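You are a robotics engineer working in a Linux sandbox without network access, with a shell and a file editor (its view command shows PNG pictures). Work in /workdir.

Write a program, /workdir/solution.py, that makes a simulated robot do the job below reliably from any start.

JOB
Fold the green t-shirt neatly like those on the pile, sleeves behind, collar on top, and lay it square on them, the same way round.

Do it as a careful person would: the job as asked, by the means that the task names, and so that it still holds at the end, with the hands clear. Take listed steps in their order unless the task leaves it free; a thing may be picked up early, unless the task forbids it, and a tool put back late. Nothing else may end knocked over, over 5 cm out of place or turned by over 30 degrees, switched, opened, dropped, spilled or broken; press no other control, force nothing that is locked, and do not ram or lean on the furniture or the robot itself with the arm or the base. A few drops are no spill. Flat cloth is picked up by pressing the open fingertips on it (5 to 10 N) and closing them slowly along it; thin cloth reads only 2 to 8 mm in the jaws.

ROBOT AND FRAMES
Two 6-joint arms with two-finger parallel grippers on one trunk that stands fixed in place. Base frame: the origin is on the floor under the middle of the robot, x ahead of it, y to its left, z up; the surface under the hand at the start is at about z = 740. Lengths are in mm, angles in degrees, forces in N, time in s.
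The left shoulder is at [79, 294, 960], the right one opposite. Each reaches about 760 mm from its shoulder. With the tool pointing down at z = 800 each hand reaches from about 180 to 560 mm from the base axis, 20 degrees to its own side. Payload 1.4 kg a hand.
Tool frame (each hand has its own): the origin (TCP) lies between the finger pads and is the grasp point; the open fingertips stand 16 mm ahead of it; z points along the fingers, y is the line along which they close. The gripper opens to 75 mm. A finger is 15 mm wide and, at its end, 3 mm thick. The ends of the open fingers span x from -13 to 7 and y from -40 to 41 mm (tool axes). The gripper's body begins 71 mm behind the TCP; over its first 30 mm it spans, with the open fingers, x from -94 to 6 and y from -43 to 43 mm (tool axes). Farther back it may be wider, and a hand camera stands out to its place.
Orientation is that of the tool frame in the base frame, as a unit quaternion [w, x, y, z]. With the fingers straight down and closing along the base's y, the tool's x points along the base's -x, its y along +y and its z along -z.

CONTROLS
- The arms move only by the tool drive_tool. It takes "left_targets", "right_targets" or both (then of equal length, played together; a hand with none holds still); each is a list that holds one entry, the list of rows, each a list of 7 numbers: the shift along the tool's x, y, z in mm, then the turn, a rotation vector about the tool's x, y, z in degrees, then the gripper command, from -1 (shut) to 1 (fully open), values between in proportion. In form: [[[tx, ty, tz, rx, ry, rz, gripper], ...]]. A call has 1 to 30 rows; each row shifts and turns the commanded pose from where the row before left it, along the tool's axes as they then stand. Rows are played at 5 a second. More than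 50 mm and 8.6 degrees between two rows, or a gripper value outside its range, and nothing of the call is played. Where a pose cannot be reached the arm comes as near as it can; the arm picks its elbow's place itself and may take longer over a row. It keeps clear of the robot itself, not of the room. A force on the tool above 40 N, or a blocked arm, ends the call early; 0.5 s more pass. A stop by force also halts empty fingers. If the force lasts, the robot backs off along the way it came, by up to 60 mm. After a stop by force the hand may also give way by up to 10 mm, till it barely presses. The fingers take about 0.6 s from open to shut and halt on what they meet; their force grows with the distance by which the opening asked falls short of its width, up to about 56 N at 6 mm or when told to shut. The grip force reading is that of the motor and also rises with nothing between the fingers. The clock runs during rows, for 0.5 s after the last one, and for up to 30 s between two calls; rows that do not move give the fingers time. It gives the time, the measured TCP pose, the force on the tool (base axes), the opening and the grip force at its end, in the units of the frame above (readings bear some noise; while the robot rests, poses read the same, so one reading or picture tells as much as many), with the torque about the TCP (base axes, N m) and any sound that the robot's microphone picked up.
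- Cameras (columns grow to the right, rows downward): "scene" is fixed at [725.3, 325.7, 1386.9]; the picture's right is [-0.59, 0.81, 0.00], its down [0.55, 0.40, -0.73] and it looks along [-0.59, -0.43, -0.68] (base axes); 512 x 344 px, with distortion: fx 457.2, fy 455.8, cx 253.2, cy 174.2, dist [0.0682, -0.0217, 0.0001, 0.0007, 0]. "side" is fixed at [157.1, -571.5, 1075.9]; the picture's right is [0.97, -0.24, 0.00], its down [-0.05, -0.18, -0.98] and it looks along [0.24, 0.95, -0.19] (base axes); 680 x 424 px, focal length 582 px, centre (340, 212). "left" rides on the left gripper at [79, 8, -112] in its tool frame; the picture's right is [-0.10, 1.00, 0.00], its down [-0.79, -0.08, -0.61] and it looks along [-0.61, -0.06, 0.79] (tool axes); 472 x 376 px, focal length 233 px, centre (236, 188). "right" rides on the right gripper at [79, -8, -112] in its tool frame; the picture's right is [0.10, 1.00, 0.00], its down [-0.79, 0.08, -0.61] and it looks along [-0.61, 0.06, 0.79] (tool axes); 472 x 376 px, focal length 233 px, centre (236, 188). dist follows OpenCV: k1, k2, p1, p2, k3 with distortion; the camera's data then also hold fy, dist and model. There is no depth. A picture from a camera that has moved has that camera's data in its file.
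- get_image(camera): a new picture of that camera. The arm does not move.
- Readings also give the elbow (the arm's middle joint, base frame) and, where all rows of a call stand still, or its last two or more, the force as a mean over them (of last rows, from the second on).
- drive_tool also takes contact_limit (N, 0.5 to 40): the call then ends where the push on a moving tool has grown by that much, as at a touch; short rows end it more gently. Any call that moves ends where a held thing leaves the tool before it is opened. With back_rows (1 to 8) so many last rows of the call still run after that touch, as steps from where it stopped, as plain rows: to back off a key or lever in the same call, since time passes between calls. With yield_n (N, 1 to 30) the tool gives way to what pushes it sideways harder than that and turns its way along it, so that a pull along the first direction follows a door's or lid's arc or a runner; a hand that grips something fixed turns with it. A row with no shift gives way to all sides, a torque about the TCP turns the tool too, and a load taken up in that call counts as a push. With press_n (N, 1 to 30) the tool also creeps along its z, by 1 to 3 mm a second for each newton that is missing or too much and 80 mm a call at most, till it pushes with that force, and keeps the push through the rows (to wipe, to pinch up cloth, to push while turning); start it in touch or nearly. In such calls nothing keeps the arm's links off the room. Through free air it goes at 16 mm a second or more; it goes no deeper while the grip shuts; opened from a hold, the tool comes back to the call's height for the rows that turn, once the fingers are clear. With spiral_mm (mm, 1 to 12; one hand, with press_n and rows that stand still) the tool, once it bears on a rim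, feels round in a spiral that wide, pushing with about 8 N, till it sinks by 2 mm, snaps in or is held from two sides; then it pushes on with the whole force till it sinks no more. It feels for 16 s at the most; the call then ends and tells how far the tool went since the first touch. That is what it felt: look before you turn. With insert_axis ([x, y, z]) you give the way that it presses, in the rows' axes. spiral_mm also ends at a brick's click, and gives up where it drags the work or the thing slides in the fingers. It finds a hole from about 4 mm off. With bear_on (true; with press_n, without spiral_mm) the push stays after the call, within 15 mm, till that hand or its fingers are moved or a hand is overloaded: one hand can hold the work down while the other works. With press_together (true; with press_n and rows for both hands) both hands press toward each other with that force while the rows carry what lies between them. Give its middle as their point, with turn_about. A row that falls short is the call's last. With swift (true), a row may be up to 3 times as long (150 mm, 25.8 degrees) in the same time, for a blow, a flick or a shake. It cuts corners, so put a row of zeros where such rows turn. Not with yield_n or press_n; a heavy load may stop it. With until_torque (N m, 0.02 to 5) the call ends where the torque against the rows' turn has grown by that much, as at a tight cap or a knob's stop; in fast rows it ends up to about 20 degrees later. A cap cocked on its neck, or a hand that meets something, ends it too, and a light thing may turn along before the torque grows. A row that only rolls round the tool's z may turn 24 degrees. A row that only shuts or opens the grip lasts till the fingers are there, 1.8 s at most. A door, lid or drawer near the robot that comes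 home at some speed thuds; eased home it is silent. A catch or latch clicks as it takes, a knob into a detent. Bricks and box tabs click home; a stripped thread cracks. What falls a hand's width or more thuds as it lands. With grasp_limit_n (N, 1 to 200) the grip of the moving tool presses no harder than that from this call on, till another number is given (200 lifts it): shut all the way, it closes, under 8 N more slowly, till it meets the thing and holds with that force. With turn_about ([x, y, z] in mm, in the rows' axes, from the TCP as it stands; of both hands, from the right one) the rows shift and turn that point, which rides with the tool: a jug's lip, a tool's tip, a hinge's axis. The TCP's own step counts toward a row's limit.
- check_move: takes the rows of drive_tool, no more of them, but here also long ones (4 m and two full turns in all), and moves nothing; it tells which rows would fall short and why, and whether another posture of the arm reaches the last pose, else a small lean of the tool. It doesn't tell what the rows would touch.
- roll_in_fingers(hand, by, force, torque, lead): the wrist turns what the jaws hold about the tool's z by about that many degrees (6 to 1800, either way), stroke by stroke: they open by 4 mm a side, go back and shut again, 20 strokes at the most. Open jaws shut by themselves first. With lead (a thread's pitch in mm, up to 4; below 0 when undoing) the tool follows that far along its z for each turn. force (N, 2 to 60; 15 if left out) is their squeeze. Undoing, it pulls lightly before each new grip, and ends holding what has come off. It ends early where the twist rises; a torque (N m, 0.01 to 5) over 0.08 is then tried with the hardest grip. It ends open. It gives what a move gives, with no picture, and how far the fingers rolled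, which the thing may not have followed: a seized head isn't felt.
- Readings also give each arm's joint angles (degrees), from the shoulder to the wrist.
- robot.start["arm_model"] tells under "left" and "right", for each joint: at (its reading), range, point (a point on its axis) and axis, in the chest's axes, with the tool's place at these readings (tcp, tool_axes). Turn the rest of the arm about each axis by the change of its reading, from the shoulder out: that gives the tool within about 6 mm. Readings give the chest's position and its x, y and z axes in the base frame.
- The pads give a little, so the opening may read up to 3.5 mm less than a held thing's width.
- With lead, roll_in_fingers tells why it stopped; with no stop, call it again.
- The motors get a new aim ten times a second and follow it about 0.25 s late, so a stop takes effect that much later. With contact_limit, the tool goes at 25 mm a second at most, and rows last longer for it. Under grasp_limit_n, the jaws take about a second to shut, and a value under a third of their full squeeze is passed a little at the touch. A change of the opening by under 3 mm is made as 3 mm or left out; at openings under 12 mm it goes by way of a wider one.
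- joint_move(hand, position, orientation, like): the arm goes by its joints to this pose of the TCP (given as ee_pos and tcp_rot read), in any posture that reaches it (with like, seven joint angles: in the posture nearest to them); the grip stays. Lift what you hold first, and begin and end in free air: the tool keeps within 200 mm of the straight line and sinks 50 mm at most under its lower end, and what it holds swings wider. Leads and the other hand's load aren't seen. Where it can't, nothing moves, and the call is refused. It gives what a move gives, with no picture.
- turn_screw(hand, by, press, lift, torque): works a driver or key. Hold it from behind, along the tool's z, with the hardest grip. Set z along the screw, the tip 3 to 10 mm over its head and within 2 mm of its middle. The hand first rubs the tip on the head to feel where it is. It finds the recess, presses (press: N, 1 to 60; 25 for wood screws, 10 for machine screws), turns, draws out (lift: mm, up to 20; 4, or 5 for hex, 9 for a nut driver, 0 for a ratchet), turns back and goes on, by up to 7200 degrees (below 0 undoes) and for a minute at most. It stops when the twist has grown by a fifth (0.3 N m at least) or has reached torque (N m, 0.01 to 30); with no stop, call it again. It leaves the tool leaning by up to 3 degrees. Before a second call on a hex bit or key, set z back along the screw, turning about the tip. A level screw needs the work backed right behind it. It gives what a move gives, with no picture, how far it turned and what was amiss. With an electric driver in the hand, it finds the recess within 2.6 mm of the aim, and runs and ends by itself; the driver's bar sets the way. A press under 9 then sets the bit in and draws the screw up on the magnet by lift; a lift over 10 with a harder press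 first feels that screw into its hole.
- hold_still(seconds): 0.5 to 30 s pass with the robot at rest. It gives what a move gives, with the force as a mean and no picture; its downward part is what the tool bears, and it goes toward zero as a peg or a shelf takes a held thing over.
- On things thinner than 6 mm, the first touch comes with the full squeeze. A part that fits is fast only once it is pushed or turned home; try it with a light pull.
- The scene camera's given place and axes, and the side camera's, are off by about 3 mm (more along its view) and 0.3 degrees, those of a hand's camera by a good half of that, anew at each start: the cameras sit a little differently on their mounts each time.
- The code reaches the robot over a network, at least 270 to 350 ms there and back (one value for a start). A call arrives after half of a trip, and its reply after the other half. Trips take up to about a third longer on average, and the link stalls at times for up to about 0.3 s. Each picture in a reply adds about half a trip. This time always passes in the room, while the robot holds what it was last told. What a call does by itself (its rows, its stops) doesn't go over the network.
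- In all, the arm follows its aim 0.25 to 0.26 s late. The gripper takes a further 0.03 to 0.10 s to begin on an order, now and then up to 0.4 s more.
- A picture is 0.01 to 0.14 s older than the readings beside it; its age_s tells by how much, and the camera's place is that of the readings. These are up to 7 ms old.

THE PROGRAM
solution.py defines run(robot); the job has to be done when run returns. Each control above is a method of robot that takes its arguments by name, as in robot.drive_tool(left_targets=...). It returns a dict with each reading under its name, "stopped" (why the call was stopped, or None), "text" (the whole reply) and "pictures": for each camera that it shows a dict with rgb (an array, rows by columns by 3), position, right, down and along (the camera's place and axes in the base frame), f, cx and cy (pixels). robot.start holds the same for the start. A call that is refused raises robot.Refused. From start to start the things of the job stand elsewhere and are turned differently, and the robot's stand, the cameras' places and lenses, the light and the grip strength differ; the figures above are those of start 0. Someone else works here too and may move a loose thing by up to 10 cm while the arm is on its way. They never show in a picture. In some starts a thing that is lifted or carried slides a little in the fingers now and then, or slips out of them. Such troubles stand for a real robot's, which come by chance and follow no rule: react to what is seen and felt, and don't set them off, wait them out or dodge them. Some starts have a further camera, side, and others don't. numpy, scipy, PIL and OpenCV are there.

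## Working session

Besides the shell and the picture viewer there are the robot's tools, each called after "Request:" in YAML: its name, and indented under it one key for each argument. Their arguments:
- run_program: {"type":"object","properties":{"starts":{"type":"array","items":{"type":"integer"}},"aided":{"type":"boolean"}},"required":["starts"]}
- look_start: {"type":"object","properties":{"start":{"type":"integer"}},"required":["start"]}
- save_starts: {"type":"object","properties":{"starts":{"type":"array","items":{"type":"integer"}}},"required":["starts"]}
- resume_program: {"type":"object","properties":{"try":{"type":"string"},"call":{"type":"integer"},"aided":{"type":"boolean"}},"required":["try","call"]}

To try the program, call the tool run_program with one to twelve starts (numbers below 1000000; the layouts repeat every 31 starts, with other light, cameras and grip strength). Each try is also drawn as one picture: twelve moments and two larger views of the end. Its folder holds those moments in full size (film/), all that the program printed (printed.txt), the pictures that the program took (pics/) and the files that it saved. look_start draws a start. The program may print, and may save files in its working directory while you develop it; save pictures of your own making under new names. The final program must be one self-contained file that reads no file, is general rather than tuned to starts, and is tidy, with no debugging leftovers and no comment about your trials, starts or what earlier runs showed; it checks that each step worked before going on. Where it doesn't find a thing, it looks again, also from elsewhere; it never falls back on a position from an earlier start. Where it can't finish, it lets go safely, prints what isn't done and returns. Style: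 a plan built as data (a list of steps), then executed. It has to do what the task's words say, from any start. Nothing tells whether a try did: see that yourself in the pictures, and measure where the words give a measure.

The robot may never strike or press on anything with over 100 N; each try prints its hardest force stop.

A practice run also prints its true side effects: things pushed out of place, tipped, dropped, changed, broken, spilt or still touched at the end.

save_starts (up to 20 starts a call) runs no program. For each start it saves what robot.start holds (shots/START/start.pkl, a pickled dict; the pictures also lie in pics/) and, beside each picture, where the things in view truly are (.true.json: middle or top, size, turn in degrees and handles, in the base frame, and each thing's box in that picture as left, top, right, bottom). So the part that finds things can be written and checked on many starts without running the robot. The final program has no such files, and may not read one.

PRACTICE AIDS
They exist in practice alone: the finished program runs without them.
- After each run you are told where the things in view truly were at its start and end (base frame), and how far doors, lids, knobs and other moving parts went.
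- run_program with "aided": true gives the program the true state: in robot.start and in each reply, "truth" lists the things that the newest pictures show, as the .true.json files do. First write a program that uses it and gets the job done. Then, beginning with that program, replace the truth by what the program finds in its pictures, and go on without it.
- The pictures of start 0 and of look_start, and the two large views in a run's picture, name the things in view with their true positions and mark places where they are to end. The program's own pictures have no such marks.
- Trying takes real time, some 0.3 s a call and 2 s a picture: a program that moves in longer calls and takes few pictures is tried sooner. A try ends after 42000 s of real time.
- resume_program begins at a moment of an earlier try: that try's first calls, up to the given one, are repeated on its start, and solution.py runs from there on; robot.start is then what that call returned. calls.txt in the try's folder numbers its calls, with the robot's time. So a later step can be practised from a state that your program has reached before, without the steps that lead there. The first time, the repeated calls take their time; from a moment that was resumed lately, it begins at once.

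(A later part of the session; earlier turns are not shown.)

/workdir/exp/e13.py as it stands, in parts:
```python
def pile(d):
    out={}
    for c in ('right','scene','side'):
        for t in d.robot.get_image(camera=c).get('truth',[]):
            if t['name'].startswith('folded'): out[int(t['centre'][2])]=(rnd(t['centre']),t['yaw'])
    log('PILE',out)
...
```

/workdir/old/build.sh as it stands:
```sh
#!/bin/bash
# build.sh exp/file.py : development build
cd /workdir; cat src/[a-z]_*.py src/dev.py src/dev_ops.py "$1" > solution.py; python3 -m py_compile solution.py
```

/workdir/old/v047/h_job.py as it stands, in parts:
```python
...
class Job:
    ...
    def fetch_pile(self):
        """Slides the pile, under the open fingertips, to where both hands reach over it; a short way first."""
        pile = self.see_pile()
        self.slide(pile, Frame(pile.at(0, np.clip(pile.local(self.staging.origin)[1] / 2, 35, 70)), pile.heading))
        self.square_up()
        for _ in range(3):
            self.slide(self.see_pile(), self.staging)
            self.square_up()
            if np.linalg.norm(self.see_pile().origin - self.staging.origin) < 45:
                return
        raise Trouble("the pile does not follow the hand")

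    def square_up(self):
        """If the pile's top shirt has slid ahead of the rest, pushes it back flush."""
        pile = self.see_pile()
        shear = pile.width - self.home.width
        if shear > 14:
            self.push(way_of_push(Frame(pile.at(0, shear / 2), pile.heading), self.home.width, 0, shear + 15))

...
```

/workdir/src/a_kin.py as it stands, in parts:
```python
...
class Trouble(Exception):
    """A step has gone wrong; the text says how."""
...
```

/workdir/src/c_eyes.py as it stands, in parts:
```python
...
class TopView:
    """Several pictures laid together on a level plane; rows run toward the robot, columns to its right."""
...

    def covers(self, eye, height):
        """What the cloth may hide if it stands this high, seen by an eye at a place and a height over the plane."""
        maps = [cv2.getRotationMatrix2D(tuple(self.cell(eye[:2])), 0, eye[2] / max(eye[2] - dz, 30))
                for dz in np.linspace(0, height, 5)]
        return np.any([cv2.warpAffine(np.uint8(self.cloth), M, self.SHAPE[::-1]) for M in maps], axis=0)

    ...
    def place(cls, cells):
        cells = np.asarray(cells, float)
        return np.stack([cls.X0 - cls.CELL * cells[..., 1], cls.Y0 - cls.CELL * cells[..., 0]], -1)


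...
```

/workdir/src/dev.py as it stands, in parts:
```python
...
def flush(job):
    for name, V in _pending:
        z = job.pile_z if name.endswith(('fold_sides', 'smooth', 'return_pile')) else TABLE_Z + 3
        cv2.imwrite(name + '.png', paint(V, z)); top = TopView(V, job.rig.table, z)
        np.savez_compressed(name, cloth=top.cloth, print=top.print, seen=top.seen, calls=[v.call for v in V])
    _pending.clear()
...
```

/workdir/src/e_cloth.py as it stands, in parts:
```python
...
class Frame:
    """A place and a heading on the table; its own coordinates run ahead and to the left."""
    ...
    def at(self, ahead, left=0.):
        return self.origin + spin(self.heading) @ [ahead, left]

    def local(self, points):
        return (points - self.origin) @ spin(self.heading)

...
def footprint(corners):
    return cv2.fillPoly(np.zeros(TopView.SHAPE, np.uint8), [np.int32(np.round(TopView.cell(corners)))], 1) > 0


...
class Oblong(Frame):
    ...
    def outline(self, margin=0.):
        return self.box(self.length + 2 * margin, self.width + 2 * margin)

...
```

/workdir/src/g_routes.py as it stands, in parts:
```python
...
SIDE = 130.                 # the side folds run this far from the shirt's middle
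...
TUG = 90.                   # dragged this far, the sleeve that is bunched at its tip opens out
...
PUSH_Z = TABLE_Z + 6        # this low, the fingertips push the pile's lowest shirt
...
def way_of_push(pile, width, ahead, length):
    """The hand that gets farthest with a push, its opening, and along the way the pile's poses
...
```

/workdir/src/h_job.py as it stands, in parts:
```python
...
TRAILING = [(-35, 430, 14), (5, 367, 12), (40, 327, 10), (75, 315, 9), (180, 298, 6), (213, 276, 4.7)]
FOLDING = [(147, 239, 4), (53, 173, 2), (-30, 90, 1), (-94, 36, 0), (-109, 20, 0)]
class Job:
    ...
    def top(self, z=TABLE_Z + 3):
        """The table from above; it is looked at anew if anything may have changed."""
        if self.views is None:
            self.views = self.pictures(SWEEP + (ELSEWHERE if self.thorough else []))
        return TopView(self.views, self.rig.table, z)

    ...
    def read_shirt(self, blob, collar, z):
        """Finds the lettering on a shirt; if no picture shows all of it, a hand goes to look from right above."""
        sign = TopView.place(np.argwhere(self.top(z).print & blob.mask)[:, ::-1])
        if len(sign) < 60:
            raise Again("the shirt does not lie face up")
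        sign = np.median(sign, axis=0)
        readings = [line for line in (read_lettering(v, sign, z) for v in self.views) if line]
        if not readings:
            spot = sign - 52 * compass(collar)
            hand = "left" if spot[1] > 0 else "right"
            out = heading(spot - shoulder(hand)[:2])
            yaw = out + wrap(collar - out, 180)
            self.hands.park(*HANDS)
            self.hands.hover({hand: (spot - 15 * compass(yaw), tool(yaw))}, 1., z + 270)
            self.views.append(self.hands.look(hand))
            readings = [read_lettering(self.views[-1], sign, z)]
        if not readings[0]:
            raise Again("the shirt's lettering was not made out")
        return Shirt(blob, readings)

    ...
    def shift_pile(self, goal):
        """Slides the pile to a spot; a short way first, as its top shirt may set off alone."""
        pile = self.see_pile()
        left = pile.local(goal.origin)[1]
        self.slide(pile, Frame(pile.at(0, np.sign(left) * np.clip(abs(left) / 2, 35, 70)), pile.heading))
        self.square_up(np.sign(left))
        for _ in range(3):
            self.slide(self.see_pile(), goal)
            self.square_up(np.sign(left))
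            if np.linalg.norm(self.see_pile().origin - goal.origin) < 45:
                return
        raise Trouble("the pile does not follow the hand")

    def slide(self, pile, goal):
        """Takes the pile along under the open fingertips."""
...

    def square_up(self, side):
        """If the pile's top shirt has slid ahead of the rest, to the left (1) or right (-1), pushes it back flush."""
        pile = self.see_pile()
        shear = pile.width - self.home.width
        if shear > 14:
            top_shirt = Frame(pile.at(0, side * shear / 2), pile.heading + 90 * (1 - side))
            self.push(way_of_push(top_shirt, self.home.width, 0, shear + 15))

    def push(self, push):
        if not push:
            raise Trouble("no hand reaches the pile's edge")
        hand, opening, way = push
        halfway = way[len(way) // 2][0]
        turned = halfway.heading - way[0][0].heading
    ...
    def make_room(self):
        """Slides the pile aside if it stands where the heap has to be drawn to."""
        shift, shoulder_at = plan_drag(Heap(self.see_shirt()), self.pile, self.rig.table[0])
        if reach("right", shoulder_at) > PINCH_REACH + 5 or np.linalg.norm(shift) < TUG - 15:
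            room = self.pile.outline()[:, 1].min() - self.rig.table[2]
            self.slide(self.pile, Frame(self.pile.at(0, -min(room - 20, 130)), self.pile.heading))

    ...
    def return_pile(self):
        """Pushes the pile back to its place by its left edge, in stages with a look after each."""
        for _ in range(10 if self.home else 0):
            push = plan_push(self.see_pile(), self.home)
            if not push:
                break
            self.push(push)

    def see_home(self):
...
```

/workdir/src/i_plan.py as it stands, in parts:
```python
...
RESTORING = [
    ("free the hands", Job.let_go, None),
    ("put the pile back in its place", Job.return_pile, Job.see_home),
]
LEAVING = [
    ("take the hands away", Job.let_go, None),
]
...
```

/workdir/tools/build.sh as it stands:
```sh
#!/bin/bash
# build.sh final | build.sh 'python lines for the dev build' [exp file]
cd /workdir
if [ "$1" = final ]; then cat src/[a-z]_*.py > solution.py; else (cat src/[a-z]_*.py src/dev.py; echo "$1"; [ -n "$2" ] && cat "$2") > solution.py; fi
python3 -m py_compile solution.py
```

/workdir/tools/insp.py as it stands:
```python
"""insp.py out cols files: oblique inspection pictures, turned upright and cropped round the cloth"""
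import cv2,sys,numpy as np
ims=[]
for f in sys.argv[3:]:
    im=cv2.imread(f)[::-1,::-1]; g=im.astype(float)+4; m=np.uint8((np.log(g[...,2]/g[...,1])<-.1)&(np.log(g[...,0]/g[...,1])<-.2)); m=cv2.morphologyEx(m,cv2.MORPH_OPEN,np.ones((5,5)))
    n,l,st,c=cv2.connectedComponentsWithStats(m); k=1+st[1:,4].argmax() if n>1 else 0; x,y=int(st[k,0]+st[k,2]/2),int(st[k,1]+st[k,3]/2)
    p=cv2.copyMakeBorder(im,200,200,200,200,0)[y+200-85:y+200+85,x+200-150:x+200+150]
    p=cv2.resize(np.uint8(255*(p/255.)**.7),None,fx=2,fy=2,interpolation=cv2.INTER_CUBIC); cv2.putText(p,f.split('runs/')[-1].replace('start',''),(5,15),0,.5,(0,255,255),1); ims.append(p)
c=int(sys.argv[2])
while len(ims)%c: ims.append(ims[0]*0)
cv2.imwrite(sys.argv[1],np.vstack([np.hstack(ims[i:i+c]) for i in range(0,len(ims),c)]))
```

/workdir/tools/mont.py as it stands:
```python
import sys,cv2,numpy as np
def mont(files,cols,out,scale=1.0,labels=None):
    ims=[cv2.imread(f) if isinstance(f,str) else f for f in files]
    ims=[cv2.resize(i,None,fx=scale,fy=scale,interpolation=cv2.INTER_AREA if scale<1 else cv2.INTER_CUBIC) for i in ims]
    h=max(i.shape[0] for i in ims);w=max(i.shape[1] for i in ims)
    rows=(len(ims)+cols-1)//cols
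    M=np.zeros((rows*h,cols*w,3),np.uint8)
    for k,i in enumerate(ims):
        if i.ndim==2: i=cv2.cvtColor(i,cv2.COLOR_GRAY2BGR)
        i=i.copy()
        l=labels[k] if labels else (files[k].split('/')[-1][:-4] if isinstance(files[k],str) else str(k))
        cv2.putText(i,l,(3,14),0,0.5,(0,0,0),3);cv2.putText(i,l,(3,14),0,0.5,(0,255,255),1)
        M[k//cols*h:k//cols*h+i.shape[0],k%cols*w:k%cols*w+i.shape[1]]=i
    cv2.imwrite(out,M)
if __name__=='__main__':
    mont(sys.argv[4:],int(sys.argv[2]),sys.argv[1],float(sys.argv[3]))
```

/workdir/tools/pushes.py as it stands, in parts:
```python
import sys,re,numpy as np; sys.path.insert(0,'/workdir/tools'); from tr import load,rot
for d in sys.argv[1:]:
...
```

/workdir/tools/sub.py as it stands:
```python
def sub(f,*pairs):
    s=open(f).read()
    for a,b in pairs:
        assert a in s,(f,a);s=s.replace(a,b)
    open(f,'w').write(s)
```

```bash
cd /workdir && awk '/== fetch_pile/,/== fold_sides/' runs/045_start750/log.txt | grep -v '^c[0-9]* [0-9]*s r[0-9]* n[0-9]* *$' | cut -c1-150; ls runs/045_start750/*.npz
```

```text
== fetch_pile
pile [435, -555] -5 L345 W278 neck6 fill0.97
c162 221s r1 n5      | r [437, -554, 897] l0 e[2, 1, 0] F[-11, 8, -5] g74.9
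c164 223s r1 n5      | r [438, -556, 798] l0 e[3, -1, 5] F[2, -1, 2] g74.9
c165 224s r2 n2      | r [439, -557, 795] l0 e[5, -2, 15] F[2, -2, 3] g74.9
c166 226s r2 n2      | r [440, -557, 793] l1 e[5, -2, 25] F[5, -4, 6] g74.9
c167 228s r3 n7      | r [445, -505, 797] l8 e[14, -43, 31] F[4, -8, 11] g74.2
c168 230s r2 n5      | r [441, -507, 855] l7 e[-4, -2, -8] F[-6, 2, -2] g74.9
c169 232s r2 n9      | r [291, -466, 1032] l8 e[4, -2, 0] F[2, -1, 1] g74.9
pile [438, -529] -6 L347 W299 neck22 fill0.96
c186 250s r2 n11      | r [462, -316, 888] l21 e[2, 3, 6] F[-5, 0, 1] g74.9
c187 252s r1 n5      | r [465, -316, 778] l21 e[5, 3, 8] F[1, 1, 2] g74.9
c188 253s r1 n3      | r [456, -346, 766] l21 e[-1, 2, -5] F[8, 2, -3] g74.9
c189 254s r1 n2      | r [455, -370, 767] l21 e[0, 4, -6] F[6, 2, -2] g74.9
c190 255s r1 n1      | r [454, -378, 767] l21 e[1, 4, -6] F[4, 3, -4] g74.9
c191 256s r1 n1      | r [453, -387, 768] l21 e[0, 4, -6] F[5, 1, -2] g74.9
c192 257s r1 n1      | r [452, -396, 768] l21 e[1, 5, -5] F[4, 2, -2] g74.9
c193 258s r1 n1      | r [452, -404, 768] l21 e[1, 5, -5] F[7, 2, -4] g74.9
c194 259s r1 n2      | r [455, -365, 776] l21 e[0, -1, -2] F[-5, -2, 1] g74.9
c195 261s r1 n4      | r [453, -365, 876] l16 e[-2, 1, -7] F[-7, 0, -2] g74.9
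c196 265s r2 n14      | r [290, -466, 1032] l8 e[3, -1, 0] F[-2, 2, -1] g74.9
pile [436, -552] -6 L347 W273 neck5 fill0.97
c213 282s r1 n7      | r [439, -549, 899] l0 e[3, 2, 4] F[-12, 6, -4] g74.9
c215 284s r1 n5      | r [441, -554, 803] l1 e[5, -2, 11] F[0, -1, 2] g74.9
c216 285s r1 n2      | r [441, -554, 795] l1 e[6, -3, 16] F[4, -3, 5] g74.9
c217 286s r2 n2      | r [442, -554, 793] l1 e[7, -3, 26] F[6, -4, 9] g74.9
c218 292s r8 n25      | r [497, -194, 794] l3 e[6, -26, 26] F[-9, -8, 7] g74.5
c219 294s r2 n4      | r [496, -197, 853] l3 e[-1, -3, -11] F[-6, -2, -2] g74.9
c220 296s r2 n8      | r [292, -467, 1031] l8 e[4, -3, -1] F[3, -3, 2] g74.9
pile [491, -200] -11 L345 W277 neck1 fill0.97
pile [491, -200] -11 L345 W277 neck1 fill0.97
CHECKPOINT 7 call 235 wall 1230
== fold_sides
runs/045_start750/top00_calibrate.npz
runs/045_start750/top01_draw_heap_near.npz
runs/045_start750/top02_spread.npz
runs/045_start750/top03_straighten.npz
runs/045_start750/top04_fold_across.npz
runs/045_start750/top05_fetch_pile.npz
runs/045_start750/top06_fetch_pile.npz
runs/045_start750/top07_fetch_pile.npz
runs/045_start750/top08_fold_sides.npz
runs/045_start750/top09_smooth.npz
runs/045_start750/top10_return_pile.npz
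runs/045_start750/top11_return_pile.npz
runs/045_start750/top12_return_pile.npz
```

```bash
cd /workdir && cat > /tmp/ed.py <<'EOF'
import sys; sys.path.insert(0,'/workdir/tools')
from sub import sub
sub('src/h_job.py',
('self.square_up(np.sign(left))','self.square_up()'),
('''    def square_up(self, side):
        """If the pile's top shirt has slid ahead of the rest, to the left (1) or right (-1), pushes it back flush."""
''','''    def square_up(self):
        """If the pile's top shirt has slid aside on the rest, and a hand reaches that edge, pushes it back flush."""
'''),
('''            top_shirt = Frame(pile.at(0, side * shear / 2), pile.heading + 90 * (1 - side))
            self.push(way_of_push(top_shirt, self.home.width, 0, shear + 15))

    def push(self, push):
        if not push:
            raise Trouble("no hand reaches the pile's edge")
        hand, opening, way = push
''','''            sign = self.top(self.pile_z).print_on(footprint(pile.outline()))
            side = -1 if pile.local(sign)[:, 1].sum() < 0 else 1
            top_shirt = Frame(pile.at(0, side * shear / 2), pile.heading + 90 * (1 - side))
            push = way_of_push(top_shirt, self.home.width, 0, shear + 15)
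            if push:
                self.push(*push)

    def push(self, hand, opening, way):
'''),
('            self.push(push)\n','            self.push(*push)\n'),
('sign = TopView.place(np.argwhere(self.top(z).print & blob.mask)[:, ::-1])','sign = self.top(z).print_on(blob.mask)'),
('self.slide(self.pile, Frame(self.pile.at(0, -min(room - 20, 130)), self.pile.heading))','self.shift_pile(Frame(self.pile.at(0, -min(room - 20, 130)), self.pile.heading))'),
)
sub('src/c_eyes.py',
('''    def covers(self, eye, height):''','''    def print_on(self, mask):
        """The places within a mask that bear yellow print."""
        return self.place(np.argwhere(self.print & mask)[:, ::-1])

    def covers(self, eye, height):'''))
EOF
python3 /tmp/ed.py
tools/build.sh '' && (python3 tools/dry.py $(seq 0 15) > /tmp/d1.txt 2>&1 & python3 tools/dry.py $(seq 16 30) > /tmp/d2.txt 2>&1; wait; cat /tmp/d1.txt /tmp/d2.txt | cut -c1-260)
```

```text
0 sim 381 awake 103 cpu 14 [] staging [480, -200] -10.0;  ; ;  home [-2, -14] 1
1 sim 381 awake 103 cpu 12 [] staging [440, -200] -10.0;  ; ;  home [3, -16] 0
2 sim 398 awake 118 cpu 13 [] staging [470, -190] -10.0;  ; ;  home [-2, -8] -1
3 sim 423 awake 103 cpu 14 [] staging [440, -210] -10.0;  ; ;  home [4, -12] 1
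4 sim 380 awake 102 cpu 10 [] staging [440, -210] -10.0;  ; ;  home [2, -10] 1
5 sim 383 awake 117 cpu 12 [] staging [470, -200] -10.0;  ; ;  home [-4, -9] -3
6 sim 383 awake 119 cpu 12 [] staging [480, -200] -10.0;  ; ;  home [-5, -4] 1
7 sim 382 awake 103 cpu 13 [] staging [470, -190] -10.0;  ; ;  home [-2, -13] 1
8 sim 384 awake 104 cpu 12 [] staging [450, -190] -10.0;  ; ;  home [-1, -12] 2
9 sim 399 awake 103 cpu 12 [] staging [460, -200] -10.0;  ; ;  home [-1, -4] -1
10 sim 382 awake 103 cpu 12 [] staging [480, -190] -10.0;  ; ;  home [-2, -9] -1
11 sim 411 awake 103 cpu 12 [] staging [440, -200] -10.0;  ; ;  home [4, -14] -2
12 sim 425 awake 132 cpu 13 [] staging [480, -190] -10.0;  ; ;  home [-5, -7] -1
13 sim 385 awake 103 cpu 13 [] staging [470, -190] -10.0;  ; ;  home [-2, -10] 0
14 sim 395 awake 135 cpu 13 [] staging [450, -200] -10.0;  ; ;  home [-2, -2] 0
15 sim 358 awake 102 cpu 13 [] staging [450, -180] -10.0;  ; ;  home [-1, -6] -1
16 sim 411 awake 103 cpu 14 [] staging [440, -180] -10.0;  ; ;  home [-1, -7] -5
17 sim 428 awake 104 cpu 13 [] staging [480, -190] -10.0;  ; ;  home [2, -13] -1
18 sim 382 awake 117 cpu 13 [] staging [450, -190] -10.0;  ; ;  home [-3, -3] -2
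19 sim 418 awake 134 cpu 13 [] staging [440, -180] -10.0;  ; ;  home [10, -15] -9
20 sim 383 awake 104 cpu 14 [] staging [470, -200] -10.0;  ; ;  home [-6, -12] 2
21 sim 424 awake 117 cpu 13 [] staging [490, -190] -10.0;  ; ;  home [-2, -16] 0
22 sim 423 awake 118 cpu 13 [] staging [470, -200] -10.0;  ; ;  home [-5, -9] 1
23 sim 429 awake 118 cpu 14 [] staging [480, -190] -10.0;  ; ;  home [4, -2] -3
24 sim 357 awake 136 cpu 12 [] staging [470, -200] -10.0;  ; ;  home [-2, -9] 0
25 sim 381 awake 103 cpu 12 [] staging [460, -200] -10.0;  ; ;  home [-3, -14] 1
26 sim 410 awake 104 cpu 13 [] staging [470, -200] -10.0;  ; ;  home [-5, -15] 2
27 sim 383 awake 132 cpu 13 [] staging [460, -200] -10.0;  ; ;  home [-6, -3] -1
28 sim 411 awake 119 cpu 13 [] staging [470, -190] -14.0;  ; ;  home [-2, -11] 0
29 sim 382 awake 117 cpu 13 [] staging [470, -190] -10.0;  ; ;  home [-3, -16] 0
30 sim 384 awake 104 cpu 13 [] staging [460, -180] -10.0;  ; ;  home [1, -15] 1
```

```bash
cd /workdir && tools/build.sh '' && cp -r src old/v048
```

```text
(no output)
```

Request:
run_program:
  starts: [753,754,755,761,762,766,772,774]
  aided: true

```text
start 753: the program ran to its end; ended at 558 s after 419 calls; force stops 0; side effects: none; picture: runs/048_start753/film.png
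truly, at the start (base frame, mm): green t-shirt middle [399.0, -26.0, 761.0], its own corners (two of the hem, then the upper outer ends) [[283.0, 63.0, 741.0], [420.0, -15.0, 745.0], [270.0, -14.0, 744.0], [347.0, 148.0, 741.0]], the middle of its top edge [499.0, 39.0, 741.0], 24% lying open; folded green t-shirt middle [484.0, -427.0, 769.0], turned -75.0 degrees; folded green t-shirt middle [485.0, -420.0, 749.0], turned -78.0 degrees
truly, at the end (base frame, mm): green t-shirt middle [474.0, -442.0, 790.0], its own corners (two of the hem, then the upper outer ends) [[616.0, -397.0, 781.0], [613.0, -464.0, 781.0], [512.0, -380.0, 795.0], [523.0, -484.0, 787.0]], the middle of its top edge [652.0, -418.0, 781.0], 28% lying open; folded green t-shirt middle [500.0, -439.0, 769.0], turned -84.0 degrees; folded green t-shirt middle [499.0, -418.0, 749.0], turned -83.0 degrees
span 560; span 446; staging [460, -190] -10.0; span 299; top822 [[-183,-121],[144,-127],[136,149],[-189,124]] n[154,6]; top822 [[-179,-133],[144,-128],[136,149],[-189,124]] n[154,6]; stack [468, -189] -8 L351 W280 neck-4 fill0.97; home [14, -8] -4

start 754: the program ran to its end; ended at 595 s after 423 calls; force stops 0; side effects: none; picture: runs/048_start754/film.png
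truly, at the start (base frame, mm): green t-shirt middle [438.0, -28.0, 761.0], its own corners (two of the hem, then the upper outer ends) [[363.0, 98.0, 741.0], [462.0, -25.0, 745.0], [322.0, 31.0, 744.0], [452.0, 153.0, 741.0]], the middle of its top edge [554.0, -4.0, 741.0], 24% lying open
truly, at the end (base frame, mm): green t-shirt middle [489.0, -518.0, 791.0], its own corners (two of the hem, then the upper outer ends) [[648.0, -507.0, 781.0], [589.0, -600.0, 781.0], [541.0, -481.0, 788.0], [523.0, -559.0, 780.0]], the middle of its top edge [661.0, -577.0, 781.0], 28% lying open; folded green t-shirt middle [518.0, -510.0, 769.0], turned -105.0 degrees; folded green t-shirt middle [524.0, -491.0, 749.0], turned -99.0 degrees
; span 280; top827 [[-186,-115],[131,-129],[139,148],[-184,139]] n[156,0]; see_stack Again the shirt does not lie square on the pile; top817 [[-186,-146],[129,-158],[134,124],[-185,116]] n[153,-28]; stack [483, -205] -10 L347 W295 neck-17 fill0.97; c351 right hand out of reach, approached as far as the arm can: row 1 (row ; c353 right hand out of reach, approached as far as the arm can: row 14 (row; home [14, -13] -3

start 755: the program ran to its end; ended at 533 s after 394 calls; force stops 0; side effects: none; picture: runs/048_start755/film.png
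truly, at the start (base frame, mm): green t-shirt middle [506.0, -82.0, 761.0], its own corners (two of the hem, then the upper outer ends) [[386.0, 1.0, 741.0], [527.0, -70.0, 745.0], [376.0, -76.0, 744.0], [445.0, 89.0, 741.0]], the middle of its top edge [602.0, -12.0, 741.0], 24% lying open; folded green t-shirt middle [461.0, -612.0, 769.0], turned -89.0 degrees; folded green t-shirt middle [467.0, -607.0, 749.0], turned -92.0 degrees
truly, at the end (base frame, mm): green t-shirt middle [447.0, -612.0, 792.0], its own corners (two of the hem, then the upper outer ends) [[586.0, -605.0, 790.0], [569.0, -678.0, 782.0], [486.0, -574.0, 788.0], [513.0, -631.0, 780.0]], the middle of its top edge [623.0, -603.0, 781.0], 28% lying open; folded green t-shirt middle [470.0, -614.0, 769.0], turned -91.0 degrees; folded green t-shirt middle [474.0, -605.0, 749.0], turned -91.0 degrees
span 559; span 429; staging [470, -200] -10.0; span 283; top827 [[-180,-107],[142,-120],[147,143],[-183,126]] n[154,12]; top824 [[-170,-123],[141,-121],[147,143],[-183,126]] n[154,12]; stack [468, -206] -10 L351 W282 neck6 fill0.97; home [6, -3] 1

start 761: the program ran to its end; ended at 582 s after 440 calls; force stops 0; side effects: none; picture: runs/048_start761/film.png
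truly, at the start (base frame, mm): green t-shirt middle [491.0, 13.0, 761.0], its own corners (two of the hem, then the upper outer ends) [[385.0, 113.0, 741.0], [513.0, 22.0, 745.0], [363.0, 38.0, 744.0], [456.0, 191.0, 741.0]], the middle of its top edge [596.0, 67.0, 741.0], 24% lying open; folded green t-shirt middle [544.0, -422.0, 769.0], turned -79.0 degrees; folded green t-shirt middle [546.0, -411.0, 749.0], turned -82.0 degrees
truly, at the end (base frame, mm): green t-shirt middle [531.0, -428.0, 791.0], its own corners (two of the hem, then the upper outer ends) [[668.0, -362.0, 781.0], [648.0, -439.0, 781.0], [549.0, -382.0, 785.0], [587.0, -449.0, 780.0]], the middle of its top edge [712.0, -399.0, 781.0], 29% lying open; folded green t-shirt middle [558.0, -428.0, 769.0], turned -79.0 degrees; folded green t-shirt middle [553.0, -409.0, 749.0], turned -77.0 degrees
span 540; span 441; staging [480, -190] -10.0; span 273; top826 [[-182,-124],[132,-135],[145,145],[-179,146]] n[156,-2]; top823 [[-185,-126],[132,-136],[145,145],[-179,146]] n[156,-2]; stack [509, -190] -11 L350 W290 neck-10 fill0.97; home [13, -2] 4

start 762: the program ran to its end; ended at 517 s after 396 calls; force stops 0; side effects: none; picture: runs/048_start762/film.png
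truly, at the start (base frame, mm): green t-shirt middle [439.0, 131.0, 761.0], its own corners (two of the hem, then the upper outer ends) [[311.0, 200.0, 741.0], [459.0, 146.0, 745.0], [310.0, 122.0, 744.0], [359.0, 294.0, 741.0]], the middle of its top edge [527.0, 211.0, 741.0], 24% lying open
truly, at the end (base frame, mm): green t-shirt middle [511.0, -470.0, 790.0], its own corners (two of the hem, then the upper outer ends) [[659.0, -449.0, 783.0], [646.0, -489.0, 781.0], [542.0, -416.0, 789.0], [561.0, -528.0, 780.0]], the middle of its top edge [697.0, -470.0, 783.0], 28% lying open; folded green t-shirt middle [536.0, -458.0, 769.0], turned -93.0 degrees; folded green t-shirt middle [535.0, -451.0, 749.0], turned -91.0 degrees
span 545; span 443; staging [470, -200] -10.0; span 284; top819 [[-176,-138],[149,-132],[137,123],[-192,107]] n[164,-2]; top818 [[-175,-144],[149,-132],[137,123],[-192,107]] n[164,-2]; stack [488, -214] -2 L359 W285 neck3 fill0.97; c351 right hand out of reach, approached as far as the arm can: row 1 (row ; c355 right hand out of reach, approached as far as the arm can: row 4 (row ; home [3, 1] -2

start 766: the program ran to its end; ended at 588 s after 444 calls; force stops 0; side effects: none; picture: runs/048_start766/film.png
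truly, at the start (base frame, mm): green t-shirt middle [380.0, -19.0, 761.0], its own corners (two of the hem, then the upper outer ends) [[298.0, 101.0, 741.0], [404.0, -16.0, 745.0], [261.0, 32.0, 744.0], [384.0, 162.0, 741.0]], the middle of its top edge [495.0, 11.0, 741.0], 24% lying open; folded green t-shirt middle [431.0, -467.0, 769.0], turned -100.0 degrees; folded green t-shirt middle [435.0, -464.0, 749.0], turned -102.0 degrees
truly, at the end (base frame, mm): green t-shirt middle [417.0, -460.0, 791.0], its own corners (two of the hem, then the upper outer ends) [[556.0, -467.0, 783.0], [534.0, -516.0, 781.0], [465.0, -433.0, 790.0], [458.0, -495.0, 780.0]], the middle of its top edge [594.0, -481.0, 781.0], 28% lying open; folded green t-shirt middle [431.0, -463.0, 769.0], turned -100.0 degrees; folded green t-shirt middle [434.0, -459.0, 749.0], turned -102.0 degrees
span 543; span 439; staging [470, -200] -10.0; span 291; top823 [[-166,-118],[157,-125],[149,144],[-182,119]] n[163,11]; top820 [[-165,-127],[157,-125],[149,143],[-182,119]] n[163,11]; stack [468, -212] -9 L351 W277 neck9 fill0.98; home [6, 2] 1

start 772: the program ran to its end; ended at 529 s after 394 calls; force stops 0; side effects: none; picture: runs/048_start772/film.png
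truly, at the start (base frame, mm): green t-shirt middle [438.0, -93.0, 761.0], its own corners (two of the hem, then the upper outer ends) [[300.0, -47.0, 741.0], [455.0, -76.0, 745.0], [312.0, -125.0, 744.0], [332.0, 54.0, 741.0]], the middle of its top edge [511.0, 1.0, 741.0], 24% lying open; folded green t-shirt middle [426.0, -602.0, 769.0], turned -92.0 degrees; folded green t-shirt middle [431.0, -602.0, 749.0], turned -94.0 degrees
truly, at the end (base frame, mm): green t-shirt middle [425.0, -582.0, 791.0], its own corners (two of the hem, then the upper outer ends) [[539.0, -608.0, 786.0], [563.0, -639.0, 781.0], [499.0, -553.0, 793.0], [448.0, -618.0, 781.0]], the middle of its top edge [608.0, -594.0, 781.0], 28% lying open; folded green t-shirt middle [452.0, -592.0, 769.0], turned -100.0 degrees; folded green t-shirt middle [457.0, -584.0, 749.0], turned -100.0 degrees
span 536; span 437; staging [440, -210] -10.0; span 295; top817 [[-173,-113],[146,-117],[137,147],[-197,140]] n[156,26]; top812 [[-175,-120],[146,-117],[137,147],[-198,141]] n[156,26]; stack [439, -211] -11 L358 W282 neck5 fill0.97; home [26, 15] -5

start 774: the program ran to its end; ended at 533 s after 393 calls; force stops 0; side effects: none; picture: runs/048_start774/film.png
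truly, at the start (base frame, mm): green t-shirt middle [497.0, -3.0, 761.0], its own corners (two of the hem, then the upper outer ends) [[398.0, 104.0, 741.0], [520.0, 4.0, 745.0], [371.0, 31.0, 744.0], [475.0, 177.0, 741.0]], the middle of its top edge [606.0, 43.0, 741.0], 24% lying open
truly, at the end (base frame, mm): green t-shirt middle [476.0, -537.0, 791.0], its own corners (two of the hem, then the upper outer ends) [[629.0, -510.0, 781.0], [607.0, -622.0, 781.0], [524.0, -502.0, 788.0], [518.0, -565.0, 783.0]], the middle of its top edge [657.0, -545.0, 781.0], 29% lying open; folded green t-shirt middle [501.0, -541.0, 769.0], turned -95.0 degrees; folded green t-shirt middle [505.0, -536.0, 749.0], turned -97.0 degrees
span 557; span 434; staging [490, -190] -10.0; span 280; top831 [[-176,-117],[139,-126],[134,155],[-191,122]] n[155,9]; top823 [[-172,-133],[139,-126],[134,155],[-191,122]] n[154,9]; stack [483, -196] -7 L350 W291 neck-1 fill0.97; home [26, 5] -1
```

```bash
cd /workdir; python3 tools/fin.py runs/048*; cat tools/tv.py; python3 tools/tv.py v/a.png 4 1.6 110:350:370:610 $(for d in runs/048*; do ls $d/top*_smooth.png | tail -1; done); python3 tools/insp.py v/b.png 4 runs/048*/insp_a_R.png
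```

```text
753 fold L [140, 138, 141, 147, 150] R [146, 142, 139, 141, 134] rear [187, 179, 176] front [153, 168, 179, 160] 
753 smoo L [140, 138, 141, 147, 150] R [146, 146, 139, 139, 134] rear [188, 179, 176] front [153, 167, 179, 160] text [-87, -1] +6
754 fold L [145, 143, 145, 146, 150] R [141, 138, 138, 139, 137] rear [186, 184, 181] front [157, 172, 175, 153] 
754 smoo L [141, 139, 137, 138, 139] R [157, 160, 162, 158, 160] rear [181, 178, 183] front [153, 171, 170, 161] text [-86, -38] +2
755 fold L [139, 139, 141, 146, 150] R [142, 144, 140, 140, 132] rear [185, 183, 172] front [158, 169, 174, 153] 
755 smoo L [139, 139, 141, 146, 148] R [141, 146, 144, 144, 132] rear [185, 183, 170] front [158, 169, 172, 153] text [-81, -2] +3
761 fold L [148, 149, 149, 150, 154] R [137, 140, 142, 138, 136] rear [180, 179, 180] front [155, 171, 176, 149] 
761 smoo L [148, 148, 149, 151, 152] R [143, 150, 145, 140, 136] rear [178, 179, 178] front [154, 172, 177, 151] text [-80, -4] +2
762 fold L [144, 144, 142, 144, 141] R [146, 145, 143, 145, 142] rear [190, 184, 176] front [158, 177, 183, 164] 
762 smoo L [144, 144, 144, 146, 141] R [144, 147, 145, 142, 142] rear [192, 184, 178] front [156, 176, 181, 164] text [-91, -5] +4
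766 fold L [140, 143, 137, 142, 144] R [143, 140, 138, 140, 135] rear [183, 172, 171] front [161, 174, 187, 168] 
766 smoo L [139, 143, 137, 142, 144] R [143, 143, 140, 140, 135] rear [183, 172, 171] front [161, 174, 187, 168] text [-75, -5] +3
772 fold L [138, 143, 146, 145, 147] R [148, 147, 140, 139, 136] rear [205, 189, 170] front [158, 162, 181, 155] 
772 smoo L [140, 145, 146, 145, 150] R [149, 147, 140, 137, 134] rear [206, 189, 172] front [158, 162, 181, 153] text [-93, 2] +6
774 fold L [141, 143, 148, 154, 156] R [141, 138, 145, 142, 141] rear [192, 182, 174] front [154, 167, 175, 151] 
774 smoo L [141, 141, 148, 154, 156] R [141, 148, 146, 142, 142] rear [188, 182, 179] front [154, 165, 174, 151] text [-90, 1] +3
fold_sides [142, 143, 144, 147, 149, 143, 142, 141, 140, 137, 188, 182, 175, 157, 170, 179, 157]
smooth [142, 142, 143, 146, 148, 146, 148, 145, 143, 139, 188, 181, 176, 156, 170, 178, 158]
"""tv.py out cols scale crop(r0:r1:c0:c1|-) files... : montage of top views with the cloth mask's outline"""
import sys,cv2,numpy as np
sys.path.insert(0,'/workdir/tools')
from mont import mont
r0,r1,c0,c1=map(int,sys.argv[4].split(':')) if sys.argv[4]!='-' else (40,420,60,760)
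ims=[];fs=[f for f in sys.argv[5:] if f.endswith('.png')]
for f in fs: ims.append(cv2.imread(f)[r0:r1,c0:c1])
mont(ims,int(sys.argv[2]),sys.argv[1],float(sys.argv[3]),[f.split('start')[1][:-4] for f in fs])
```

View /workdir/v/a.png

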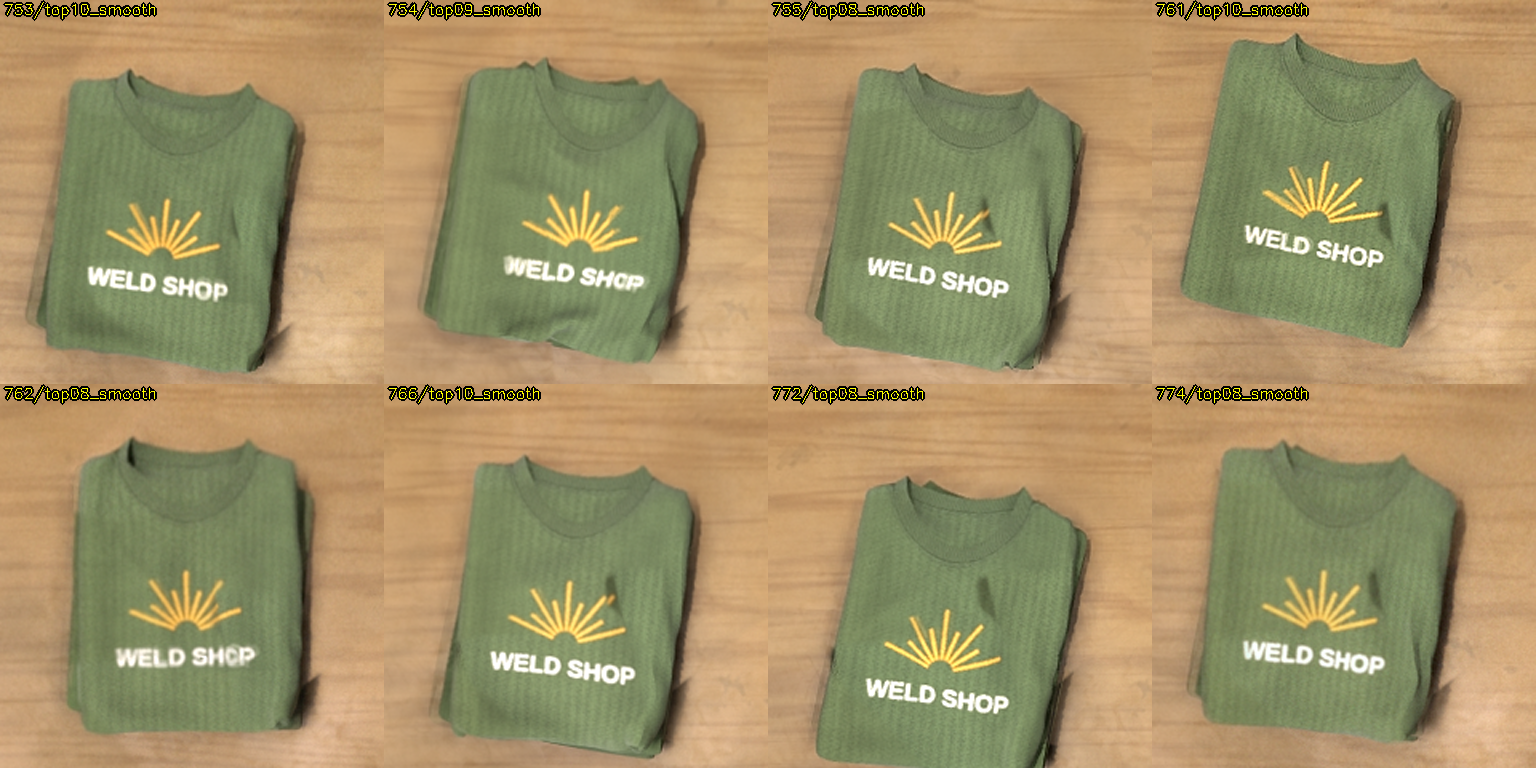

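View /workdir/v/b.png

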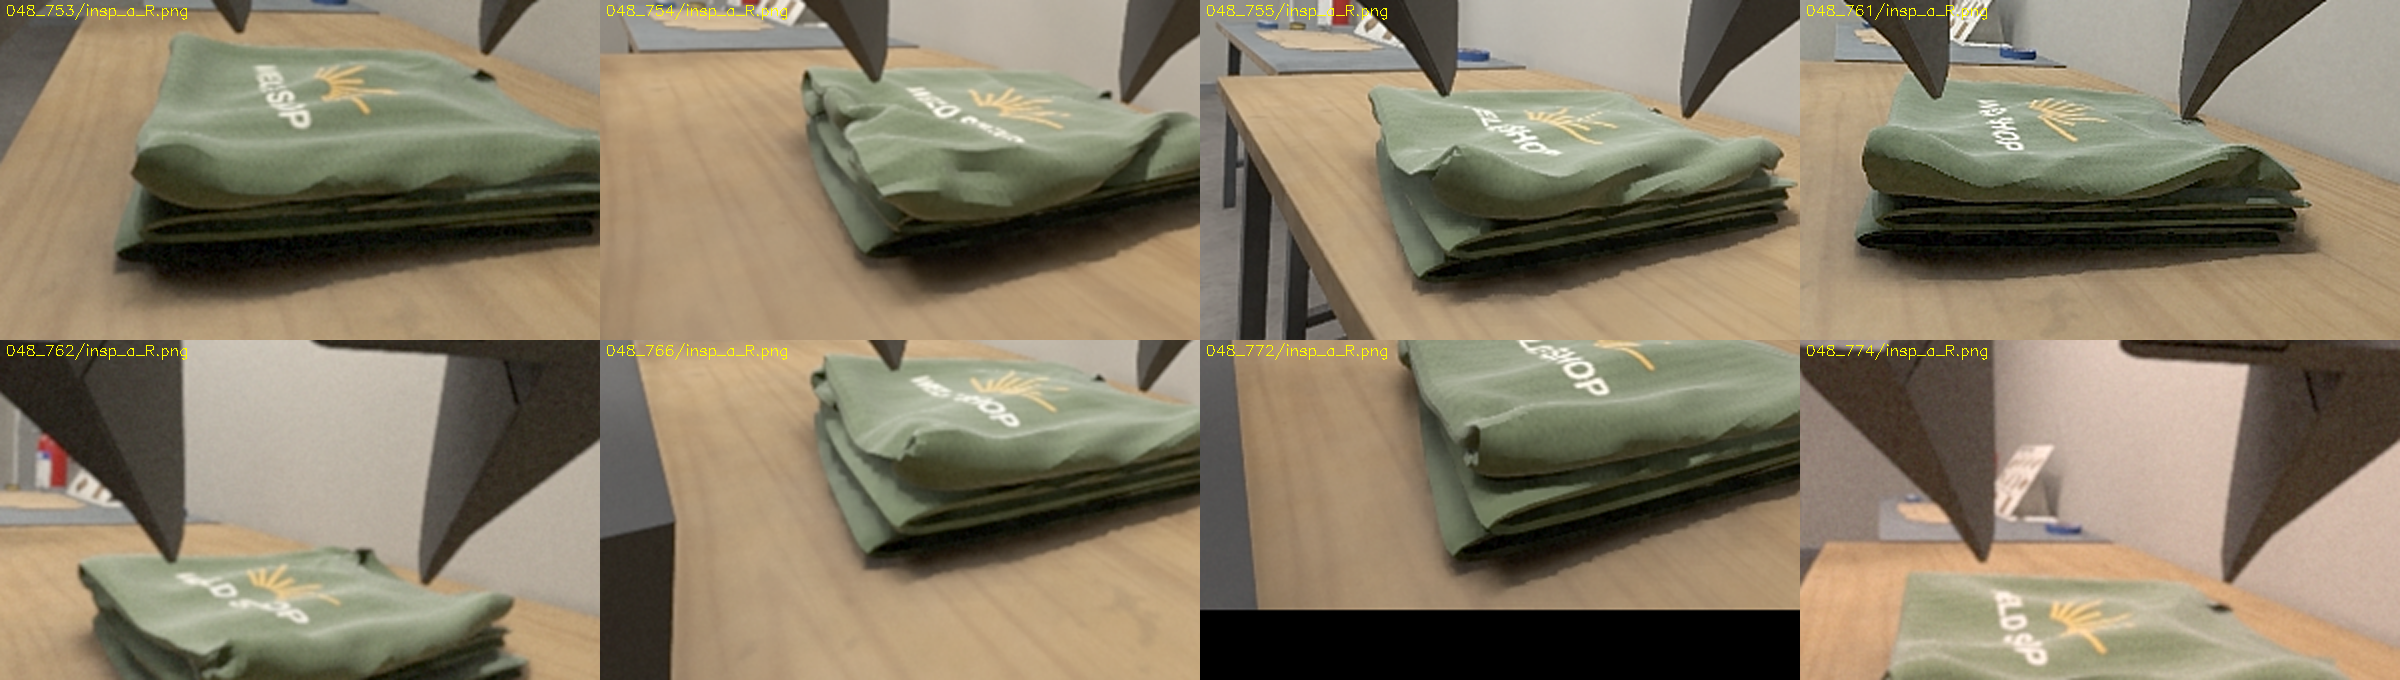

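```bash
cd /workdir && for s in 753 754 755 761 762 766 772 774; do echo "-- $s"; awk '/== smooth/,/CHECKPOINT|== let_go/' runs/048_start$s/log.txt | grep ' | r \[' | head -6 | cut -c1-110;  awk '/== fetch_pile/,/== fold_sides/' runs/048_start$s/log.txt | grep 'n2 ' | tail -1 | cut -c1-110; done; ls runs/048_start754
```

```text
-- 753
c301 404s r1 n4      | r [329, -228, 896] l0 e[3, -1, 0] F[5, -1, 1] g74.5
c302 405s r8 n4      | r [329, -228, 827] l0 e[3, 0, 5] F[-1, -1, 2] g74.5
c303 408s r55 n10      | r [310, -326, 881] l0 e[-2, 1, -4] F[0, 0, -2] g74.5
c304 409s r1 n2      | r [441, -248, 897] l0 e[1, -3, 2] F[-6, 0, -2] g74.5
c305 411s r6 n4      | r [443, -246, 828] l0 e[4, -1, 6] F[2, -1, 2] g74.5
c306 414s r41 n10      | r [424, -343, 878] l1 e[-1, 1, -7] F[-1, 2, -3] g74.5
c238 311s r2 n2      | r [489, -512, 793] l1 e[5, -3, 25] F[-5, 2, 7] g74.8
-- 754
c253 369s r1 n4      | r [346, -226, 892] l0 e[7, 1, -1] F[4, 0, 1] g75.0
c254 371s r8 n4      | r [344, -226, 824] l0 e[5, 2, 3] F[0, -1, 2] g75.0
c255 374s r60 n10      | r [322, -320, 879] l0 e[-1, 6, -5] F[-1, 1, -3] g75.0
c256 375s r1 n2      | r [454, -245, 897] l0 e[0, 1, 4] F[-7, 0, -2] g75.0
c257 377s r6 n4      | r [457, -243, 826] l0 e[4, 3, 6] F[1, 0, 2] g75.0
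c258 380s r54 n10      | r [435, -340, 875] l1 e[-2, 5, -8] F[0, 1, -2] g75.0
c189 267s r2 n2      | r [494, -442, 792] l1 e[5, -3, 25] F[2, -1, 10] g74.7
-- 755
c252 347s r1 n4      | r [322, -236, 898] l0 e[-2, 3, 1] F[1, -1, 0] g74.9
c253 349s r1 n4      | r [325, -235, 827] l0 e[1, 3, 4] F[1, 0, 1] g74.9
c254 352s r54 n10      | r [303, -335, 883] l0 e[-2, 1, -4] F[-1, 0, -3] g74.9
c255 353s r1 n3      | r [434, -262, 900] l0 e[-3, -2, 4] F[-7, 0, -1] g74.9
c256 355s r3 n4      | r [439, -260, 831] l0 e[2, -1, 7] F[2, 1, 2] g74.9
c257 358s r38 n10      | r [416, -355, 880] l0 e[-2, 3, -7] F[-2, 0, -3] g74.9
c190 254s r2 n2      | r [451, -561, 795] l1 e[3, -3, 25] F[-8, 5, 6] g74.9
-- 761
c299 400s r1 n4      | r [367, -218, 901] l1 e[2, 1, 4] F[3, -1, 2] g74.9
c300 402s r1 n4      | r [368, -219, 828] l0 e[3, -1, 4] F[2, 2, 2] g74.9
c301 405s r42 n10      | r [342, -318, 882] l1 e[-3, -1, -5] F[-1, 1, -3] g74.9
c302 406s r1 n2      | r [476, -247, 896] l0 e[-1, -4, -2] F[-8, -1, -2] g74.9
c303 408s r6 n4      | r [480, -245, 829] l0 e[2, -3, 5] F[1, 0, 2] g74.9
c304 410s r42 n10      | r [455, -340, 878] l1 e[-2, 0, -9] F[0, 2, -3] g74.9
c237 309s r2 n2      | r [543, -499, 794] l15 e[0, -3, 24] F[-8, 2, 7] g74.5
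-- 762
c251 333s r1 n4      | r [353, -269, 900] l0 e[1, -2, 6] F[0, 0, 2] g75.1
c252 334s r7 n4      | r [354, -268, 824] l0 e[2, 0, 3] F[-1, -2, 3] g75.1
c253 337s r58 n10      | r [344, -366, 875] l1 e[-3, 1, -9] F[-1, 0, -2] g75.1
c254 338s r1 n3      | r [466, -275, 894] l0 e[-1, -3, 0] F[-8, 0, 0] g75.1
c255 340s r6 n4      | r [470, -273, 825] l0 e[3, 0, 4] F[1, -1, 2] g75.1
c256 343s r50 n10      | r [460, -373, 874] l1 e[-2, 0, -10] F[-2, 1, -3] g75.1
c189 245s r2 n2      | r [520, -397, 792] l1 e[3, -1, 25] F[10, -3, 10] g74.9
-- 766
c303 409s r1 n4      | r [329, -249, 894] l0 e[3, 0, 1] F[4, 0, 1] g75.0
c304 410s r6 n4      | r [329, -249, 824] l0 e[3, 0, 4] F[0, 0, 2] g75.0
c305 413s r58 n10      | r [308, -346, 878] l0 e[-2, 2, -5] F[0, 0, -2] g75.0
c306 414s r1 n2      | r [437, -267, 896] l0 e[-2, 0, 3] F[-9, 0, -1] g75.0
c307 416s r6 n4      | r [442, -267, 825] l0 e[3, 0, 5] F[0, 0, 2] g75.0
c308 419s r40 n10      | r [421, -364, 875] l0 e[-2, 2, -8] F[-1, 0, -3] g75.0
c236 307s r2 n2      | r [411, -538, 791] l1 e[6, -3, 26] F[0, 0, 9] g75.0
-- 772
c252 345s r1 n4      | r [299, -243, 893] l0 e[5, 0, 1] F[4, 0, 0] g75.0
c253 347s r5 n4      | r [298, -243, 822] l0 e[4, 1, 2] F[-1, -1, 2] g75.0
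c254 350s r33 n10      | r [274, -340, 878] l0 e[0, 2, -5] F[0, 1, -2] g75.0
c255 351s r1 n3      | r [408, -268, 891] l0 e[1, -1, -2] F[-6, -1, -2] g75.0
c256 352s r6 n4      | r [411, -268, 823] l0 e[5, -1, 4] F[0, -1, 3] g75.0
c257 355s r34 n10      | r [387, -363, 876] l0 e[0, 2, -7] F[0, 1, -2] g75.0
c189 253s r2 n2      | r [424, -541, 791] l1 e[7, -2, 25] F[1, -1, 10] g74.6
-- 774
c251 346s r1 n4      | r [344, -236, 893] l0 e[3, -1, 0] F[0, -1, -1] g75.0
c252 348s r5 n4      | r [345, -236, 825] l0 e[3, -1, 5] F[2, 0, 3] g75.0
c253 351s r44 n10      | r [327, -332, 878] l0 e[0, 2, -5] F[0, 2, -2] g75.0
c254 352s r1 n2      | r [456, -251, 894] l0 e[1, 0, 1] F[-1, 0, -1] g75.0
c255 354s r6 n4      | r [459, -252, 826] l0 e[4, -1, 6] F[2, 1, 2] g75.0
c256 356s r47 n10      | r [441, -347, 875] l1 e[-1, 3, -8] F[-1, 1, -3] g75.0
c189 254s r2 n2      | r [473, -489, 791] l1 e[6, 0, 25] F[-4, 1, 8] g75.0
calls.txt
film
film.png
insp_a_L.png
insp_a_R.png
log.txt
pics
printed.txt
rig.pkl
snap083_spread_scene.png
snap137_fold_across_scene.png
snap225_fold_sides_scene.png
snap226_fold_sides_side.png
snap228_fold_sides_scene.png
snap229_fold_sides_side.png
snap231_fold_sides_scene.png
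snap232_fold_sides_side.png
solution.py
step1.pkl
step2.pkl
step3.pkl
step4.pkl
step5.pkl
step6.pkl
step7.pkl
step8.pkl
step9.pkl
top00_calibrate.npz
top00_calibrate.png
top01_draw_heap_near.npz
top01_draw_heap_near.png
top02_spread.npz
top02_spread.png
top03_straighten.npz
top03_straighten.png
top04_fold_across.npz
top04_fold_across.png
top05_fetch_pile.npz
top05_fetch_pile.png
top06_fetch_pile.npz
top06_fetch_pile.png
top07_fold_sides.npz
top07_fold_sides.png
top08_smooth.npz
top08_smooth.png
top09_smooth.npz
top09_smooth.png
top10_return_pile.npz
top10_return_pile.png
top11_return_pile.npz
top11_return_pile.png
top12_return_pile.npz
top12_return_pile.png
top13_return_pile.npz
top13_return_pile.png
truth.txt
```

```bash
cd /workdir && python3 tools/tv.py v/a.png 4 1.6 110:360:370:610 $(for d in runs/048*; do ls $d/top*_fold_sides.png | tail -1; done); ls exp; ls -d runs/03[89]* runs/04[01]*; tail -3 runs/048_start753/truth.txt | cut -c1-900
```

```text
e1.py
e10.py
e11.py
e12.py
e13.py
e14.py
e15.py
e16.py
e17.py
e18.py
e19.py
e2.py
e3.py
e30.py
e31.py
e4.py
e48.py
e5.py
e6.py
e7.py
e8.py
e9.py
runs/038_start582
runs/039_start561
runs/040_start578
runs/041_start550
runs/041_start553
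runs/041_start570
runs/041_start581
runs/041_start582
runs/041_start585
(404, 'return_pile', 'green t-shirt', {'name': 'green t-shirt', 'centre': [474.0, -442.0, 790.0], 'corners': [[336.0, -593.0, 802.0], [657.0, -551.0, 796.0], [618.0, -276.0, 784.0], [298.0, -339.0, 799.0]], 'top_z': 822.0, 'own_corners': [[616.0, -397.0, 781.0], [613.0, -464.0, 781.0], [512.0, -380.0, 795.0], [523.0, -484.0, 787.0]], 'lies_open': 0.28, 'neck': [652.0, -418.0, 781.0]})
(404, 'return_pile', 'folded green t-shirt38', {'name': 'folded green t-shirt', 'centre': [500.0, -439.0, 769.0], 'size': [286.0, 372.0, 20.0], 'yaw': -84.0, 'tilt': 0, 'foot_top_z': [760.0, 779.0]})
(404, 'return_pile', 'folded green t-shirt37', {'name': 'folded green t-shirt', 'centre': [499.0, -418.0, 749.0], 'size': [286.0, 372.0, 20.0], 'yaw': -83.0, 'tilt': 0, 'foot_top_z': [736.0, 762.0]})
```

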